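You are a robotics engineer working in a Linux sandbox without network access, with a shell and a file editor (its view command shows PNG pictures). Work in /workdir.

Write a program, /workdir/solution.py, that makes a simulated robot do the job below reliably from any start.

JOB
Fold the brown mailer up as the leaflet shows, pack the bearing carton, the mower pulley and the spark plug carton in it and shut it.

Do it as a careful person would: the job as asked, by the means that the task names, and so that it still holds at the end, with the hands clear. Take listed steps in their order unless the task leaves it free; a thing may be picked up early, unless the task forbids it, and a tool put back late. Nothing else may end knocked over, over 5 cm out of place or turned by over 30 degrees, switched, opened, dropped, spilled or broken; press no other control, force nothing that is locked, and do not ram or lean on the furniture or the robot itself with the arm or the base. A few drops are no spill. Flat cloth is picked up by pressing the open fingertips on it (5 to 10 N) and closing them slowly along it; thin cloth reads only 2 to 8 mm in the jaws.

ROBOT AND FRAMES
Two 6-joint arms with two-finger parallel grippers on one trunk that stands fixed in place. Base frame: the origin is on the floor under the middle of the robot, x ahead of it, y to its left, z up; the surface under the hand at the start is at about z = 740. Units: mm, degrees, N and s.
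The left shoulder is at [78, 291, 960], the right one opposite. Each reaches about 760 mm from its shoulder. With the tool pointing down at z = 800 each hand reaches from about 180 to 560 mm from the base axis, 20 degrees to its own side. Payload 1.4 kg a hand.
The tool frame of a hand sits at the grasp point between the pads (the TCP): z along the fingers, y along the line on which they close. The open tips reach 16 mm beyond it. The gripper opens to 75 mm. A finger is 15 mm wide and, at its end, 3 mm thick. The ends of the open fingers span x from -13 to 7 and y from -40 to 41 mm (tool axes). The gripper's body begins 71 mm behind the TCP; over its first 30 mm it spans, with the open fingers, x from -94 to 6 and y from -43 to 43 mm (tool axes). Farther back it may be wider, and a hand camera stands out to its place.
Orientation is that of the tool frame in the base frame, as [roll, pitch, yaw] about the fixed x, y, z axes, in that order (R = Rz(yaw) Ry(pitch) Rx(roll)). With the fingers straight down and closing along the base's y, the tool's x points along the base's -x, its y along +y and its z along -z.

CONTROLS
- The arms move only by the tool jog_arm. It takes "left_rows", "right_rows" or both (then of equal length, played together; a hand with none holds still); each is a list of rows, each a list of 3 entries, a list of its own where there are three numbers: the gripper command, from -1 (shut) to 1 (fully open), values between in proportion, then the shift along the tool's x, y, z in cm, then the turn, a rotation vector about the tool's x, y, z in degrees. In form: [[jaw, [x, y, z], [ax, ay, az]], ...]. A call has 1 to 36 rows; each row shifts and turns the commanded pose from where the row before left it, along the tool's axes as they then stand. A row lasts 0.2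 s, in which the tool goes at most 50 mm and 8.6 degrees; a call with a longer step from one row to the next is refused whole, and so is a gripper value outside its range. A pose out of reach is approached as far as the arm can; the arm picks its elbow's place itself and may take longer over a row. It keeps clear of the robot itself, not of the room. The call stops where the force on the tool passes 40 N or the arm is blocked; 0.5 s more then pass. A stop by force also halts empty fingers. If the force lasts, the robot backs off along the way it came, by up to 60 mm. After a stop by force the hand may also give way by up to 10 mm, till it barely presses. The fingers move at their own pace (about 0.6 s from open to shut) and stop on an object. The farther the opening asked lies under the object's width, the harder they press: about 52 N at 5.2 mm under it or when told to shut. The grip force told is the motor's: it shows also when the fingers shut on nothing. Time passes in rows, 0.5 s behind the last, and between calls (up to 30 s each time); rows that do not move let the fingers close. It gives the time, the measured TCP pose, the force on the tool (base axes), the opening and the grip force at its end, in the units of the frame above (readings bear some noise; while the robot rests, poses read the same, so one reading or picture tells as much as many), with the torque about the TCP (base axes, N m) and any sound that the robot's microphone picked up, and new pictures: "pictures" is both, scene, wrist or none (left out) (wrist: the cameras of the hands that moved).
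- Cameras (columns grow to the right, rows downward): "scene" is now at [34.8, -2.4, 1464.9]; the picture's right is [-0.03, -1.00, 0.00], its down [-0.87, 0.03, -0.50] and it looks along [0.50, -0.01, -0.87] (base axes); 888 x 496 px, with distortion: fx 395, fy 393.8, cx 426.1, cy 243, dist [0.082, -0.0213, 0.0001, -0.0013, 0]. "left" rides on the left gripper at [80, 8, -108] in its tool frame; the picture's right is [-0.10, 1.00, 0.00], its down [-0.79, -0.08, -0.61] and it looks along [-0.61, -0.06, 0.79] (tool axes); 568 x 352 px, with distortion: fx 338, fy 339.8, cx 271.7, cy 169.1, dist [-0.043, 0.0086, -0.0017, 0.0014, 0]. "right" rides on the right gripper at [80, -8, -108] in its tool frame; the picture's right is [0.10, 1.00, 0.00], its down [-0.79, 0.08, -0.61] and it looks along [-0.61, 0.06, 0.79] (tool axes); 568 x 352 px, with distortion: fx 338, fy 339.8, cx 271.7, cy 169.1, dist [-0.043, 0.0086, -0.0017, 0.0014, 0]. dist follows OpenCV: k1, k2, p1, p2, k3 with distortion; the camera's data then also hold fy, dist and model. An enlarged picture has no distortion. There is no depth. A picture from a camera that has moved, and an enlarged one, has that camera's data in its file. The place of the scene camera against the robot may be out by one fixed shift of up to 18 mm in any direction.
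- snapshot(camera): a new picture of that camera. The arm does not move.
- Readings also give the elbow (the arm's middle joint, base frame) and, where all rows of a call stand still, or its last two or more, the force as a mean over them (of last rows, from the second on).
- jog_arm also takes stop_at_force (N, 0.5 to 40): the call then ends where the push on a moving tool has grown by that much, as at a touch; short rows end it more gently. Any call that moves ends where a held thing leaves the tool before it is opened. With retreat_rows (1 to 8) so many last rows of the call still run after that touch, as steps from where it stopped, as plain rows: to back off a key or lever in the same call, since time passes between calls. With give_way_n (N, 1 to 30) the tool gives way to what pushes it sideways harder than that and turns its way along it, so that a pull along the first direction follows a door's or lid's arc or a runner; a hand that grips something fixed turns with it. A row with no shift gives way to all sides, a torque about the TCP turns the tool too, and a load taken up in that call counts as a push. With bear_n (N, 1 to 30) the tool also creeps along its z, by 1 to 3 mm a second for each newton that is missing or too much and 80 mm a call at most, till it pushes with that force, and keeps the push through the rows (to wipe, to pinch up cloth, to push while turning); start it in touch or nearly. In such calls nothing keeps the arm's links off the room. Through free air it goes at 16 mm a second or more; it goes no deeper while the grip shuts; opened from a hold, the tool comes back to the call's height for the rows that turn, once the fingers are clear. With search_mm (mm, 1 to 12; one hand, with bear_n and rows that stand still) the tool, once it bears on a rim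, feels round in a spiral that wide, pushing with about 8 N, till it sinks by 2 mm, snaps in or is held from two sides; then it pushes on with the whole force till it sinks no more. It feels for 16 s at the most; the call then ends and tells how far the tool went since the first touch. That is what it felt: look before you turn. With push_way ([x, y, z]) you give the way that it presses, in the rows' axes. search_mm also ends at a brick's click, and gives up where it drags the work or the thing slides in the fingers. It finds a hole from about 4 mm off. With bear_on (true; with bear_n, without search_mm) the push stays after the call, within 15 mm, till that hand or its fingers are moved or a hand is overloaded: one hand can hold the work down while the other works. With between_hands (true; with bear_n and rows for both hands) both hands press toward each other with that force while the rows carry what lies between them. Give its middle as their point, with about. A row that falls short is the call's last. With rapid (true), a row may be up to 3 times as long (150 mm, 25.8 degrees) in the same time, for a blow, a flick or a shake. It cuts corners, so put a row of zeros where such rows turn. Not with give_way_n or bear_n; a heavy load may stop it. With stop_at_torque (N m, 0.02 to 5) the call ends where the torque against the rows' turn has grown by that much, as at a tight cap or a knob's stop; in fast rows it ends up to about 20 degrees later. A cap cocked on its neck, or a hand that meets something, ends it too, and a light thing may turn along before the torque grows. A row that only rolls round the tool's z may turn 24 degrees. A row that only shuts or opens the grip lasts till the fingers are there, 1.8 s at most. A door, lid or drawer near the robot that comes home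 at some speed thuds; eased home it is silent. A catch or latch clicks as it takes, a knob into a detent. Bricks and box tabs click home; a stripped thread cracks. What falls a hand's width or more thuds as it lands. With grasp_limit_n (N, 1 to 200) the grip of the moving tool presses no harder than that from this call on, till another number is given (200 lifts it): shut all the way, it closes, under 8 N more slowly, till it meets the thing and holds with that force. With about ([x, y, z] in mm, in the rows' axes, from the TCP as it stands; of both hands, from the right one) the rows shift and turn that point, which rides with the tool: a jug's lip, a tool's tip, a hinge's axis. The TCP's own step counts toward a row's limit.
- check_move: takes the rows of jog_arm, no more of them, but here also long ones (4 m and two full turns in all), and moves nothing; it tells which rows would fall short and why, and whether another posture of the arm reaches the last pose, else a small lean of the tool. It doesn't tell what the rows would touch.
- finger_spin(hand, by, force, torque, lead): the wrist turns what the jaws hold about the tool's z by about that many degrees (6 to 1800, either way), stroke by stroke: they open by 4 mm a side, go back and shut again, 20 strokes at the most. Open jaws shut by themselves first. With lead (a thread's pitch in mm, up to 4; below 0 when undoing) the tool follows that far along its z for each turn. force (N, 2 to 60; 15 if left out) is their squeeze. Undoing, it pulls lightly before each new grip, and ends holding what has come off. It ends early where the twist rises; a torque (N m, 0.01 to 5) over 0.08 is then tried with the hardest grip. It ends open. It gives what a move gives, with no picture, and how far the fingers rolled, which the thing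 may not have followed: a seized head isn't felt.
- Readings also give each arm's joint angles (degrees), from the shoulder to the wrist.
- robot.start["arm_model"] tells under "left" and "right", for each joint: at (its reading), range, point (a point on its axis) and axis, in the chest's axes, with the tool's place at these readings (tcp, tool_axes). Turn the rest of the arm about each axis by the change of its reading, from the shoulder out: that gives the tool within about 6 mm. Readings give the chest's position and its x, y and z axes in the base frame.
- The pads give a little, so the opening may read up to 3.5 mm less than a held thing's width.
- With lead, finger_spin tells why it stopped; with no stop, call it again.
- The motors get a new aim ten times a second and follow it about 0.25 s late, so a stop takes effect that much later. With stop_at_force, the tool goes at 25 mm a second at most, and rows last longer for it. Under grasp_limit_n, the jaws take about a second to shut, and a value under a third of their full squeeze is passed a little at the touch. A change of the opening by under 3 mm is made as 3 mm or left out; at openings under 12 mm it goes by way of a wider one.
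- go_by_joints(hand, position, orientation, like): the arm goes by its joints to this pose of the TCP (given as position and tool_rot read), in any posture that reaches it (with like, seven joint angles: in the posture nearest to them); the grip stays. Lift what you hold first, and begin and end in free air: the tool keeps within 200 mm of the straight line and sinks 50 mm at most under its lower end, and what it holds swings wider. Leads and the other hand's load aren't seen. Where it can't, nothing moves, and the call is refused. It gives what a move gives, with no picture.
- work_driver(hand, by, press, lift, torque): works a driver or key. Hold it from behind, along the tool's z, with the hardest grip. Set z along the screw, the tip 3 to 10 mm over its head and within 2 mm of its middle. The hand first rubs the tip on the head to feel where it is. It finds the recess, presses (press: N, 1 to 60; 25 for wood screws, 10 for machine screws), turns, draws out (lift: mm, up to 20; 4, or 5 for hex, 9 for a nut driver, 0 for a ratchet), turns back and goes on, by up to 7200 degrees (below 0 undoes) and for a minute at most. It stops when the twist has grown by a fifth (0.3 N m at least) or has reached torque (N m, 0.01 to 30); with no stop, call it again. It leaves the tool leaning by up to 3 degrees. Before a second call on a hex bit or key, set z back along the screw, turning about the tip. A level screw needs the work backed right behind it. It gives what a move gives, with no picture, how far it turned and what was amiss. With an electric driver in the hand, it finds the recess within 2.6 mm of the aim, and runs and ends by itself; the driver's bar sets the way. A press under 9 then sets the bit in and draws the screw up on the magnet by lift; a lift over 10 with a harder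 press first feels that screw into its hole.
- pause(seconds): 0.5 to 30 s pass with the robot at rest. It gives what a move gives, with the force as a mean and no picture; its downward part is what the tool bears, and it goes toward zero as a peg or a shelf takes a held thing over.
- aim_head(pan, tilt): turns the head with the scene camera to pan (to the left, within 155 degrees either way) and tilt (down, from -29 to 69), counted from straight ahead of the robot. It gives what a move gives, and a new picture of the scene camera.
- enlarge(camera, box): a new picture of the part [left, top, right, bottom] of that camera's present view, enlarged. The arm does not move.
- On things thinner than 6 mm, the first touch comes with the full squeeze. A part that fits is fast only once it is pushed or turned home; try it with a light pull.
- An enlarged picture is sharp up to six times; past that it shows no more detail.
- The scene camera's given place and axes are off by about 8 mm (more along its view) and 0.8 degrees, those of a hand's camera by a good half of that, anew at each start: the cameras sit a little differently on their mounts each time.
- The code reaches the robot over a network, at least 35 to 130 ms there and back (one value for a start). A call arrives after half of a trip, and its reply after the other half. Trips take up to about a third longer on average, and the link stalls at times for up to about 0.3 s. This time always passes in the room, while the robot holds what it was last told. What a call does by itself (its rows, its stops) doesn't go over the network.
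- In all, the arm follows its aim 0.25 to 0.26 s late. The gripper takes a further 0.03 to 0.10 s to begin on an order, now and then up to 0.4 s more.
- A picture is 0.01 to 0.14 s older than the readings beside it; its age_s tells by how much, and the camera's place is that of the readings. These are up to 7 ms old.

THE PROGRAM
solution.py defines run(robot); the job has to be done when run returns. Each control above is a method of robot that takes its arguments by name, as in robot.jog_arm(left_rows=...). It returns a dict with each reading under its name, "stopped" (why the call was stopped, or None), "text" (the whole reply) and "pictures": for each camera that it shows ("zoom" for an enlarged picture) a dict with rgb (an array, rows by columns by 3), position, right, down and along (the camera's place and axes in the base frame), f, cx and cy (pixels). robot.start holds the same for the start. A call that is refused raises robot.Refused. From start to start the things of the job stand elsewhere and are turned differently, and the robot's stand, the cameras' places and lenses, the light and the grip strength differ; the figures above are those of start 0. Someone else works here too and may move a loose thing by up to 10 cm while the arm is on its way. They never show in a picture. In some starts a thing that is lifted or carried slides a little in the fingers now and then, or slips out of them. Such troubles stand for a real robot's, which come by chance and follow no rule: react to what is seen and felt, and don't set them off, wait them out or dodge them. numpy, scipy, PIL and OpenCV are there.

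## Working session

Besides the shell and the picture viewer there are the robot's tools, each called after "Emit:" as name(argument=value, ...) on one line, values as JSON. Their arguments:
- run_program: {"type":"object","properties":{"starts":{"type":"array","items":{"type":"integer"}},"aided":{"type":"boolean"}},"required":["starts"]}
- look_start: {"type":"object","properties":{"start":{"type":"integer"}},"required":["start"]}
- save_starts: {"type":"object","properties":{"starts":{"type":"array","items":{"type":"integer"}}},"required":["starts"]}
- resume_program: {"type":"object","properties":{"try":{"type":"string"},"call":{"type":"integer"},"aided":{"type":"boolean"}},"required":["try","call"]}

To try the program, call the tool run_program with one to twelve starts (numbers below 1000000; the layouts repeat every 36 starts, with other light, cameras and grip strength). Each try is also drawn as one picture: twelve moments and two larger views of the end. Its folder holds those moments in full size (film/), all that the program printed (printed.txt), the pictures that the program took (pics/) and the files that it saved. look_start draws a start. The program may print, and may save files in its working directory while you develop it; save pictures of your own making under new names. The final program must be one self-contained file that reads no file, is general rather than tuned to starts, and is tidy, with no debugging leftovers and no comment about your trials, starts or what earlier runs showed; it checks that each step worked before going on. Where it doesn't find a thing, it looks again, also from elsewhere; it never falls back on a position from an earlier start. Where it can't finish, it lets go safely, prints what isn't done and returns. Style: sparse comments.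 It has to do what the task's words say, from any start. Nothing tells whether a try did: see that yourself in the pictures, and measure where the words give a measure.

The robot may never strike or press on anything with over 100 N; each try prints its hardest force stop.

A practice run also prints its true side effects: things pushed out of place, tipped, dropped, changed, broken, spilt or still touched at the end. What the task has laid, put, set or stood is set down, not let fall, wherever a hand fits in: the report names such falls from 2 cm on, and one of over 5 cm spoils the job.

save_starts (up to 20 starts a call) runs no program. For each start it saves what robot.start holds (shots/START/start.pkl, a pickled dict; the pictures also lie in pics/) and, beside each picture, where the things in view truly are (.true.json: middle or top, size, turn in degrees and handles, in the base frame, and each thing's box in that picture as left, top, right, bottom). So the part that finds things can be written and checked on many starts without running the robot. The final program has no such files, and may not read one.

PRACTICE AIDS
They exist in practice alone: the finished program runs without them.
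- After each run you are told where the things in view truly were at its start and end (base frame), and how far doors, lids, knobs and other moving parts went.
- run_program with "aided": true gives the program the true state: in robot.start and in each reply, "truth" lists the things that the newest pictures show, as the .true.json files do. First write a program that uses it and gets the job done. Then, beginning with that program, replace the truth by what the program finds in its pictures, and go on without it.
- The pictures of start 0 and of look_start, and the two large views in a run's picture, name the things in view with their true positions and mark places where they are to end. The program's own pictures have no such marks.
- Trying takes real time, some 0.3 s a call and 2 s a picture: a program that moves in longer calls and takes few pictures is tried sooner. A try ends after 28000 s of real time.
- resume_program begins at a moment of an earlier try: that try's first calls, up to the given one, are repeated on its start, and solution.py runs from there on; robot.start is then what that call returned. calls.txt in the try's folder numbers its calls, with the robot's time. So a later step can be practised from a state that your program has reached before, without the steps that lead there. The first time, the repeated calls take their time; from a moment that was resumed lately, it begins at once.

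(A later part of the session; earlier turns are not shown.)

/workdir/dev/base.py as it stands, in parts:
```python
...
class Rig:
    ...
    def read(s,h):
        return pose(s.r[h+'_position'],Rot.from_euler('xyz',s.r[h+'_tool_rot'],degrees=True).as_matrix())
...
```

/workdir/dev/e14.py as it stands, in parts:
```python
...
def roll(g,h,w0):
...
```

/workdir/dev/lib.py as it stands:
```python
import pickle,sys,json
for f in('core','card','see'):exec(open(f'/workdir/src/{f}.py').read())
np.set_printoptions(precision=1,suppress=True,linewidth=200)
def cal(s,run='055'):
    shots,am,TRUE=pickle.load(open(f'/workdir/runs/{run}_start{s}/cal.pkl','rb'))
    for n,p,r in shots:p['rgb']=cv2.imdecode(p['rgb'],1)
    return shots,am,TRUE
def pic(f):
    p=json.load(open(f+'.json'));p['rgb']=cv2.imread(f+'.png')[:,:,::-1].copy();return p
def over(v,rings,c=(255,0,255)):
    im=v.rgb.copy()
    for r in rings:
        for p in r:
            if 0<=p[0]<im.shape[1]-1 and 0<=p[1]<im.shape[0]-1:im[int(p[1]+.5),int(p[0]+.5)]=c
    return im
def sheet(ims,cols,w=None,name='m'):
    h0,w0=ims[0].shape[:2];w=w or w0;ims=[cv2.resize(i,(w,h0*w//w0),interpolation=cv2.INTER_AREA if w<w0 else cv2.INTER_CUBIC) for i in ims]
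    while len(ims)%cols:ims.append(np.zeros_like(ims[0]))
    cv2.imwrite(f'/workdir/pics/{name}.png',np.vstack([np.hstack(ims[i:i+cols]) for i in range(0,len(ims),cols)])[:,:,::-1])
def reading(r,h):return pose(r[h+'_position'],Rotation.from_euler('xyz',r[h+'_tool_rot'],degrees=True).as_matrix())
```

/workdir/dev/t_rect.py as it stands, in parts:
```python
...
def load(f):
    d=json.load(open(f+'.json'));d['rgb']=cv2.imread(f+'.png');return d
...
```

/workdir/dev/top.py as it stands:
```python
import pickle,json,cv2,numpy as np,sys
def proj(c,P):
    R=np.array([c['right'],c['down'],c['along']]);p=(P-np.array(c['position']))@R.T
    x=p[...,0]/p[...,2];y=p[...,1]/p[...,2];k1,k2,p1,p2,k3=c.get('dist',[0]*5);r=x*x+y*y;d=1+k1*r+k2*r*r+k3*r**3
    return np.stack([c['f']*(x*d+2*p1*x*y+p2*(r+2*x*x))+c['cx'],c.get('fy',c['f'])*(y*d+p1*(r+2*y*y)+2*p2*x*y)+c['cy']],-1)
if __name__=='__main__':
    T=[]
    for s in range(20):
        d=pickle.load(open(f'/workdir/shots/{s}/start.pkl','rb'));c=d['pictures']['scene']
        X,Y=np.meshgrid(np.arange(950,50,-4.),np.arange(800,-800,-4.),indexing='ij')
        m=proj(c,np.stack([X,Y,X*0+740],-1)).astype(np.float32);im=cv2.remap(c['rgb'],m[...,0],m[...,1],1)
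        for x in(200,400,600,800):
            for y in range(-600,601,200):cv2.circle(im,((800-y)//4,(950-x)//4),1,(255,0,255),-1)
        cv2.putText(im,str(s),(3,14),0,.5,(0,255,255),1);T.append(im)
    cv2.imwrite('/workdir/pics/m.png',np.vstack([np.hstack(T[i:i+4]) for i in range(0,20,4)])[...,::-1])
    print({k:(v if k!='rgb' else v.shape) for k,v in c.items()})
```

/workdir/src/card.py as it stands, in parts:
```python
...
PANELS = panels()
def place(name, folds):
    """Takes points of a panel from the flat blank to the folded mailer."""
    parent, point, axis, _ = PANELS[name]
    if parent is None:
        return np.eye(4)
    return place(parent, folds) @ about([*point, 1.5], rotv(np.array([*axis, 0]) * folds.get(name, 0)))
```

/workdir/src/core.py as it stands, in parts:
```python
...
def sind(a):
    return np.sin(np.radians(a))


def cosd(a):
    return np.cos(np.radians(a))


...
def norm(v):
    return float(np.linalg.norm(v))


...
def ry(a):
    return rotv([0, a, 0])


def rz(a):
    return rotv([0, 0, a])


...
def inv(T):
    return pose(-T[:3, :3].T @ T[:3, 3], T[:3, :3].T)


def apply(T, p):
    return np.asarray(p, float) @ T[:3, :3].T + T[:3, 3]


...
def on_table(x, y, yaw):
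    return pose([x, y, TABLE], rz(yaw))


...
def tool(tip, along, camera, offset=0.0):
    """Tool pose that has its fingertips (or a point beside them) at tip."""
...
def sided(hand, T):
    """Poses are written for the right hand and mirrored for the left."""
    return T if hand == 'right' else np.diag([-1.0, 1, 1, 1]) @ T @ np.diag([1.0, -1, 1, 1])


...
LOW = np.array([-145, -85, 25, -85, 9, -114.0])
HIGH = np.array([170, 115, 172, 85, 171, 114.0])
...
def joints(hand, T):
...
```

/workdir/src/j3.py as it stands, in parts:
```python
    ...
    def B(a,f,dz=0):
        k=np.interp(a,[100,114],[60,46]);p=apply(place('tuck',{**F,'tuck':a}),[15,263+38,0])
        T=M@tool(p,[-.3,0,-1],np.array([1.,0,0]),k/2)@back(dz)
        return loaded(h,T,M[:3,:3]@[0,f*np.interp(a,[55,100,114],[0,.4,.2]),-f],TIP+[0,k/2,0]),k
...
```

```bash
cd /workdir && cat > dev/cl.py <<'E'
exec(open('/workdir/dev/lib.py').read())
from scipy.spatial import cKDTree
def boxpts(x0,x1,y0,y1,z0,z1,st=7):
    g=[np.linspace(a,b,max(2,int(abs(b-a)/st)+2)) for a,b in((x0,x1),(y0,y1),(z0,z1))]
    return np.stack(np.meshgrid(*g),-1).reshape(-1,3)
def ball(c,r):
    k=np.arange(70)+.5;z=1-2*k/70;a=k*2.39996;s=np.sqrt(1-z*z);return c+r*np.c_[s*np.cos(a),s*np.sin(a),z]
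def links(h,q):
    s=1 if h=='left' else -1;R=rz(-s*q[0]);p=np.array([60,300*s,960.0])+R@[20,0,0];P=[p]
    for turn,link in((q[1],[0,0,264]),(q[2]-90,[245,0,60]),(q[3],[74,0,0])):R=R@ry(turn);p=p+R@link;P.append(p)
    return P
def hand(h,T,k):
    w=k/2;o={}
    for s,n in((1,'f+'),(-1,'f-')):
        P=[]
        for d in list(range(0,30,3))+list(range(30,88,6)):
            x0=np.interp(d,[0,30,70,87],[-1,-31,-70,-94]);t=np.interp(d,[0,30,70,87],[3,9,27,20])
            P+=[[x,s*(w+y),16-d] for x in np.linspace(x0,7,int((7-x0)/5)+2) for y in (0,t*np.interp(x,[x0,x0+.5*(7-x0),7],[.5,1,1]))]
        o[n]=np.array(P)
    o['body']=boxpts(-94,6,-45,45,-101,-68,10)
    o['motor']=np.array([[-44+30*cosd(a),30*sind(a),z] for a in range(0,360,30) for z in range(-170,-100,10)])
    sg=1 if h=='left' else -1
    o['cam']=np.vstack([boxpts(72,100,sg*8-13,sg*8+13,-134,-102),boxpts(0,80,-9,9,-115,-97)])
    o={k:apply(T,v) for k,v in o.items()};P=links(h,joints(h,T))
    o['wrist']=np.vstack([ball(P[3],48),ball(P[2],48)]);o['arm']=np.vstack([ball(p,38) for p in np.linspace(P[2],P[1],6)[1:]])
    return o
def polydist(poly,Q):
    A=np.array(poly,float);B=np.roll(A,-1,0);E=B-A;d=Q[:,None,:2]-A
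    t=np.clip((d*E).sum(2)/(E*E).sum(1),0,1);e=np.linalg.norm(d-t[...,None]*E,axis=2).min(1)
    y=Q[:,1:2];cr=((A[:,1]>y)!=(B[:,1]>y))&(Q[:,:1]<A[:,0]+(y-A[:,1])*E[:,0]/np.where(E[:,1]==0,1e-9,E[:,1]))
    e=np.where(cr.sum(1)%2==1,0,e)
    return np.hypot(e,Q[:,2]-1.5)-1.5
def short(n):return ''.join(w[0] for w in n.split()) if ' ' in n else n
def check(tag,M,ang,lim=10,skip=(),**hs):
    out=[];H={}
    for h,(T,j) in hs.items():
        T=M@T;H[h]=P=hand(h,T,j);q=joints(h,T);mm=np.minimum(q-LOW,HIGH-q);s=[]
        for part,X in P.items():
            Y=apply(inv(M),X)
            if Y[:,2].min()<lim:s.append('%s/table %.0f'%(part,Y[:,2].min()))
            for n in PANELS:
                Q=place(n,ang)
                if (Q[2,2]>.999 and abs(Q[2,3])<1) or(part[0]=='f' and any(k in n for k in skip)):continue
                d=polydist(PANELS[n][3],apply(inv(Q),Y)).min()
                if d<lim:s.append('%s/%s %.0f'%(part,short(n),d))
            c=np.linalg.norm(np.maximum(0,np.c_[X[:,0]-155,X[:,2]-895]),axis=1).min()
            if c<25 and part!='arm':s.append('%s/CHEST %.0f'%(part,c))
        out.append('%s m%.0f(q%d) %s'%(h[0].upper(),mm.min(),mm.argmin()+1,', '.join(s)))
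    if len(H)==2:
        d=cKDTree(np.vstack(list(H['left'].values()))).query(np.vstack(list(H['right'].values())))[0].min()
        out.append('arms %.0f'%d)
    print(tag,' | '.join(out))
FRONT=np.array([0.0,-1,0])
def leaning(lean,tilt):return np.array([-sind(lean)*cosd(tilt),sind(tilt),-cosd(lean)*cosd(tilt)])
def finger(u,v,w,lean=0.0,tilt=25.0,offset=0.0):return tool([u,v,w],leaning(lean,tilt),FRONT,offset)
def EG(s,th,ph,f,y=0,u=139,h=38):
    w='back' if s>0 else 'front';n='right '+w+' ear'
    return place(n,{w:th,n:ph})@tool([u,s*(66.5+h),1.5],[-cosd(f),-s*sind(f),0],np.array([s*sind(f),-cosd(f),0]),y)
E
cat > dev/t9.py <<'E'
exec(open('/workdir/dev/cl.py').read())
for cx in(345,390):
  for f in(26,35,45,55):
    for th,ph in((90,0),(120,-8),(135,-10),(135,-25),(145,-10)):
        F={'back':90,'front':th,'right front ear':ph}
        check(f'cx{cx} f{f} th{th} ph{ph}',on_table(cx,0,-90),F,8,('front',),right=(EG(-1,th,ph,f,0,142,40),0))
E
python3 dev/t9.py
```

```text
cx345 f26 th90 ph0 R m18(q5) f+/table -4, f-/table -4, body/table -8
cx345 f26 th120 ph-8 R m18(q6) f+/table 2, f-/table 7, body/table -18
cx345 f26 th135 ph-10 R m11(q6) body/table -18
cx345 f26 th135 ph-25 R m-20(q6) 
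cx345 f26 th145 ph-10 R m10(q6) body/table -18
cx345 f35 th90 ph0 R m26(q5) 
cx345 f35 th120 ph-8 R m16(q6) body/table -1
cx345 f35 th135 ph-10 R m11(q6) body/table -3
cx345 f35 th135 ph-25 R m-16(q6) 
cx345 f35 th145 ph-10 R m10(q6) body/table -6
cx345 f45 th90 ph0 R m24(q3) 
cx345 f45 th120 ph-8 R m13(q6) 
cx345 f45 th135 ph-10 R m10(q6) cam/rw 0
cx345 f45 th135 ph-25 R m-14(q6) cam/rw 6
cx345 f45 th145 ph-10 R m10(q6) body/table 7, cam/rw 3
cx345 f55 th90 ph0 R m19(q6) 
cx345 f55 th120 ph-8 R m10(q6) 
cx345 f55 th135 ph-10 R m9(q6) cam/rw -1
cx345 f55 th135 ph-25 R m-13(q6) cam/rw -1
cx345 f55 th145 ph-10 R m9(q6) cam/rw -1
cx390 f26 th90 ph0 R m18(q5) f+/table -4, f-/table -4, body/table -8
cx390 f26 th120 ph-8 R m16(q6) f+/table 2, f-/table 7, body/table -18
cx390 f26 th135 ph-10 R m10(q6) body/table -18
cx390 f26 th135 ph-25 R m-21(q6) 
cx390 f26 th145 ph-10 R m9(q6) body/table -18
cx390 f35 th90 ph0 R m26(q5) 
cx390 f35 th120 ph-8 R m15(q6) body/table -1
cx390 f35 th135 ph-10 R m11(q6) body/table -3
cx390 f35 th135 ph-25 R m-16(q6) 
cx390 f35 th145 ph-10 R m10(q6) body/table -6
cx390 f45 th90 ph0 R m25(q6) 
cx390 f45 th120 ph-8 R m13(q6) 
cx390 f45 th135 ph-10 R m10(q6) cam/rw 0
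cx390 f45 th135 ph-25 R m-13(q6) cam/rw 6
cx390 f45 th145 ph-10 R m10(q6) body/table 7, cam/rw 3
cx390 f55 th90 ph0 R m20(q6) 
cx390 f55 th120 ph-8 R m11(q6) 
cx390 f55 th135 ph-10 R m9(q6) cam/rw -1
cx390 f55 th135 ph-25 R m-12(q6) cam/rw -1
cx390 f55 th145 ph-10 R m6(q4) cam/rw -1
```

```bash
cd /workdir && cat > dev/t9.py <<'E'
exec(open('/workdir/dev/cl.py').read())
for cx in(400,):
  for f,u,hh in((40,139,38),(46,147,44),(52,150,42)):
    for ph in(0,30,55,80,100,120,140):
        F={'back':90,'front':90,'right back ear':ph}
        check(f'cx{cx} f{f} ph{ph}',on_table(cx,0,-90),F,10,('back ear',),right=(EG(1,90,ph,f,0,u,hh),0),left=(sided('left',EG(1,90,0,35,0,u,hh)),0))
print()
for cx in(390,430):
  for f in(26,36,46):
    for th,ph in((90,0),(120,-8),(135,-10),(145,-10)):
        F={'back':th,'right back ear':ph}
        check(f'cx{cx} f{f} th{th} ph{ph}',on_table(cx,0,-90),F,8,('back ear',),right=(EG(1,th,ph,f,0,142,40),0))
E
python3 dev/t9.py
```

```text
cx400 f40 ph0 R m32(q5) f+/rw -2, f-/rw -2, body/rw -1 | L m26(q5) f+/lw -1, f-/lw -1, body/lw -1 | arms 274
cx400 f40 ph30 R m43(q3) f-/rw 8, body/rw 1 | L m26(q5) f+/lw -1, f-/lw -1, body/lw -1 | arms 267
cx400 f40 ph55 R m32(q3) body/rw 8 | L m26(q5) f+/lw -1, f-/lw -1, body/lw -1 | arms 242
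cx400 f40 ph80 R m34(q3)  | L m26(q5) f+/lw -1, f-/lw -1, body/lw -1 | arms 220
cx400 f40 ph100 R m44(q3)  | L m26(q5) f+/lw -1, f-/lw -1, body/lw -1 | arms 201
cx400 f40 ph120 R m34(q5) body/lid 8, cam/front -1 | L m26(q5) f+/lw -1, f-/lw -1, body/lw -1 | arms 156
cx400 f40 ph140 R m17(q6) body/lid -1, body/tuck 10, cam/front -1 | L m26(q5) f+/lw -1, f-/lw -1, body/lw -1 | arms 111
cx400 f46 ph0 R m35(q6) f+/rw -2, f-/rw -2, body/rw -1 | L m26(q5) f+/lw 4, f-/lw 4, body/lw 5 | arms 290
cx400 f46 ph30 R m47(q3) f-/rw 6, body/rw -1 | L m26(q5) f+/lw 4, f-/lw 4, body/lw 5 | arms 271
cx400 f46 ph55 R m36(q3) body/rw 4 | L m26(q5) f+/lw 4, f-/lw 4, body/lw 5 | arms 247
cx400 f46 ph80 R m38(q3)  | L m26(q5) f+/lw 4, f-/lw 4, body/lw 5 | arms 227
cx400 f46 ph100 R m48(q3)  | L m26(q5) f+/lw 4, f-/lw 4, body/lw 5 | arms 209
cx400 f46 ph120 R m40(q5) body/lid 3 | L m26(q5) f+/lw 4, f-/lw 4, body/lw 5 | arms 167
cx400 f46 ph140 R m20(q6) body/lid -1, body/tuck 0, cam/front -1 | L m26(q5) f+/lw 4, f-/lw 4, body/lw 5 | arms 124
cx400 f52 ph0 R m37(q6) f+/rw -2, f-/rw -2, body/rw -1 | L m26(q5) f+/lw 7, f-/lw 7, body/lw 8 | arms 290
cx400 f52 ph30 R m51(q3) f-/rw 2, body/rw -0 | L m26(q5) f+/lw 7, f-/lw 7, body/lw 8 | arms 265
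cx400 f52 ph55 R m42(q3) body/rw 0 | L m26(q5) f+/lw 7, f-/lw 7, body/lw 8 | arms 244
cx400 f52 ph80 R m43(q3)  | L m26(q5) f+/lw 7, f-/lw 7, body/lw 8 | arms 228
cx400 f52 ph100 R m52(q3)  | L m26(q5) f+/lw 7, f-/lw 7, body/lw 8 | arms 212
cx400 f52 ph120 R m46(q5) body/lid -1 | L m26(q5) f+/lw 7, f-/lw 7, body/lw 8 | arms 174
cx400 f52 ph140 R m22(q6) f+/lid 6, body/lid -1, body/tuck 2, cam/front 7 | L m26(q5) f+/lw 7, f-/lw 7, body/lw 8 | arms 137

cx390 f26 th90 ph0 R m17(q5) cam/table 5
cx390 f26 th120 ph-8 R m12(q6) 
cx390 f26 th135 ph-10 R m8(q6) 
cx390 f26 th145 ph-10 R m8(q6) 
cx390 f36 th90 ph0 R m27(q5) f+/rw -1, f-/rw -1, body/rw -1
cx390 f36 th120 ph-8 R m21(q6) f+/rw 3, f-/rw 5, body/rw 1
cx390 f36 th135 ph-10 R m18(q6) f+/rw 1, f-/rw 7, body/rw -1
cx390 f36 th145 ph-10 R m17(q6) f+/rw 1, f-/rw 7, body/rw -1
cx390 f46 th90 ph0 R m37(q6) f+/rw -2, f-/rw -2, body/rw -1
cx390 f46 th120 ph-8 R m27(q6) f+/rw 1, f-/rw 3, body/rw 1
cx390 f46 th135 ph-10 R m24(q6) f+/rw -0, f-/rw 4, body/rw -1
cx390 f46 th145 ph-10 R m18(q3) f+/rw -0, f-/rw 4, body/rw -1
cx430 f26 th90 ph0 R m17(q5) cam/table 5
cx430 f26 th120 ph-8 R m11(q6) 
cx430 f26 th135 ph-10 R m7(q6) 
cx430 f26 th145 ph-10 R m7(q6) 
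cx430 f36 th90 ph0 R m27(q5) f+/rw -1, f-/rw -1, body/rw -1
cx430 f36 th120 ph-8 R m20(q6) f+/rw 3, f-/rw 5, body/rw 1
cx430 f36 th135 ph-10 R m16(q6) f+/rw 1, f-/rw 7, body/rw -1
cx430 f36 th145 ph-10 R m16(q6) f+/rw 1, f-/rw 7, body/rw -1
cx430 f46 th90 ph0 R m36(q6) f+/rw -2, f-/rw -2, body/rw -1
cx430 f46 th120 ph-8 R m26(q6) f+/rw 1, f-/rw 3, body/rw 1
cx430 f46 th135 ph-10 R m22(q6) f+/rw -0, f-/rw 4, body/rw -1
cx430 f46 th145 ph-10 R m21(q6) f+/rw -0, f-/rw 4, body/rw -1
```

```bash
cd /workdir && python3 - <<'E'
import json
for s in range(20):
    T={}
    for c in('scene','left','right'):
        import glob
        for f in glob.glob(f'shots/{s}/pics/*{c}.true.json'):
            d=json.load(open(f));d=d if isinstance(d,list) else d.get('things',d)
            for t in d:T[t['name']]=t
    print(s,*['%s(%d,%d,%d)'%(n[:4],*T[n]['centre'][:2],T[n]['yaw']) if n in T else n[:4]+'?' for n in('brown mailer','bearing carton','spark plug carton','mower pulley')])
E
python3 dev/top.py >/dev/null
```

```text
0 brow(388,-12,-94) bear(376,309,115) spar(600,239,174) mowe(463,-324,122)
1 brow(429,109,107) bear(343,512,-20) spar(298,371,16) mowe(234,-258,72)
2 brow(371,-79,-80) bear(492,233,-120) spar(383,245,13) mowe(397,-492,-57)
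3 brow(335,138,-98) bear(560,487,74) spar(519,373,127) mowe(289,-176,104)
4 brow(380,22,-113) bear(474,450,149) spar(417,341,128) mowe(439,-238,-97)
5 brow(304,-58,-114) bear(290,401,100) spar(357,273,-131) mowe(356,-369,-23)
6 brow(278,-77,-84) bear(355,356,123) spar(456,193,-27) mowe(202,-427,-24)
7 brow(367,-46,-90) bear(418,270,34) spar(492,403,-170) mowe(452,-342,-23)
8 brow(392,139,-142) bear(384,350,-32) spar(574,395,-29) mowe(324,-265,59)
9 brow(414,-40,-116) bear(575,208,-22) spar(521,380,-83) mowe(473,-323,-135)
10 brow(404,58,-77) bear(528,290,-109) spar(437,425,-170) mowe(612,-262,143)
11 brow(361,-31,-75) bear(323,301,91) spar(646,334,-9) mowe(471,-490,11)
12 brow(451,-38,-122) bear(418,362,-17) spar(711,186,78) mowe(528,-384,-104)
13 brow(477,-64,1) bear(383,391,54) spar(560,352,3) mowe(388,-251,-158)
14 brow(404,30,-103) bear(528,395,25) spar(411,325,174) mowe(522,-257,-150)
15 brow(438,21,-59) bear(467,273,169) spar(412,408,97) mowe(386,-269,143)
16 brow(355,-42,-92) bear(589,314,68) spar(554,194,170) mowe(491,-350,64)
17 brow(331,-66,-113) bear(303,299,11) spar(568,214,145) mowe(298,-400,-26)
18 brow(395,31,-106) bear(647,210,-154) spar(398,374,93) mowe(505,-436,0)
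19 brow(328,70,-69) bear(535,364,-177) spar(281,415,180) mowe(418,-434,130)
```

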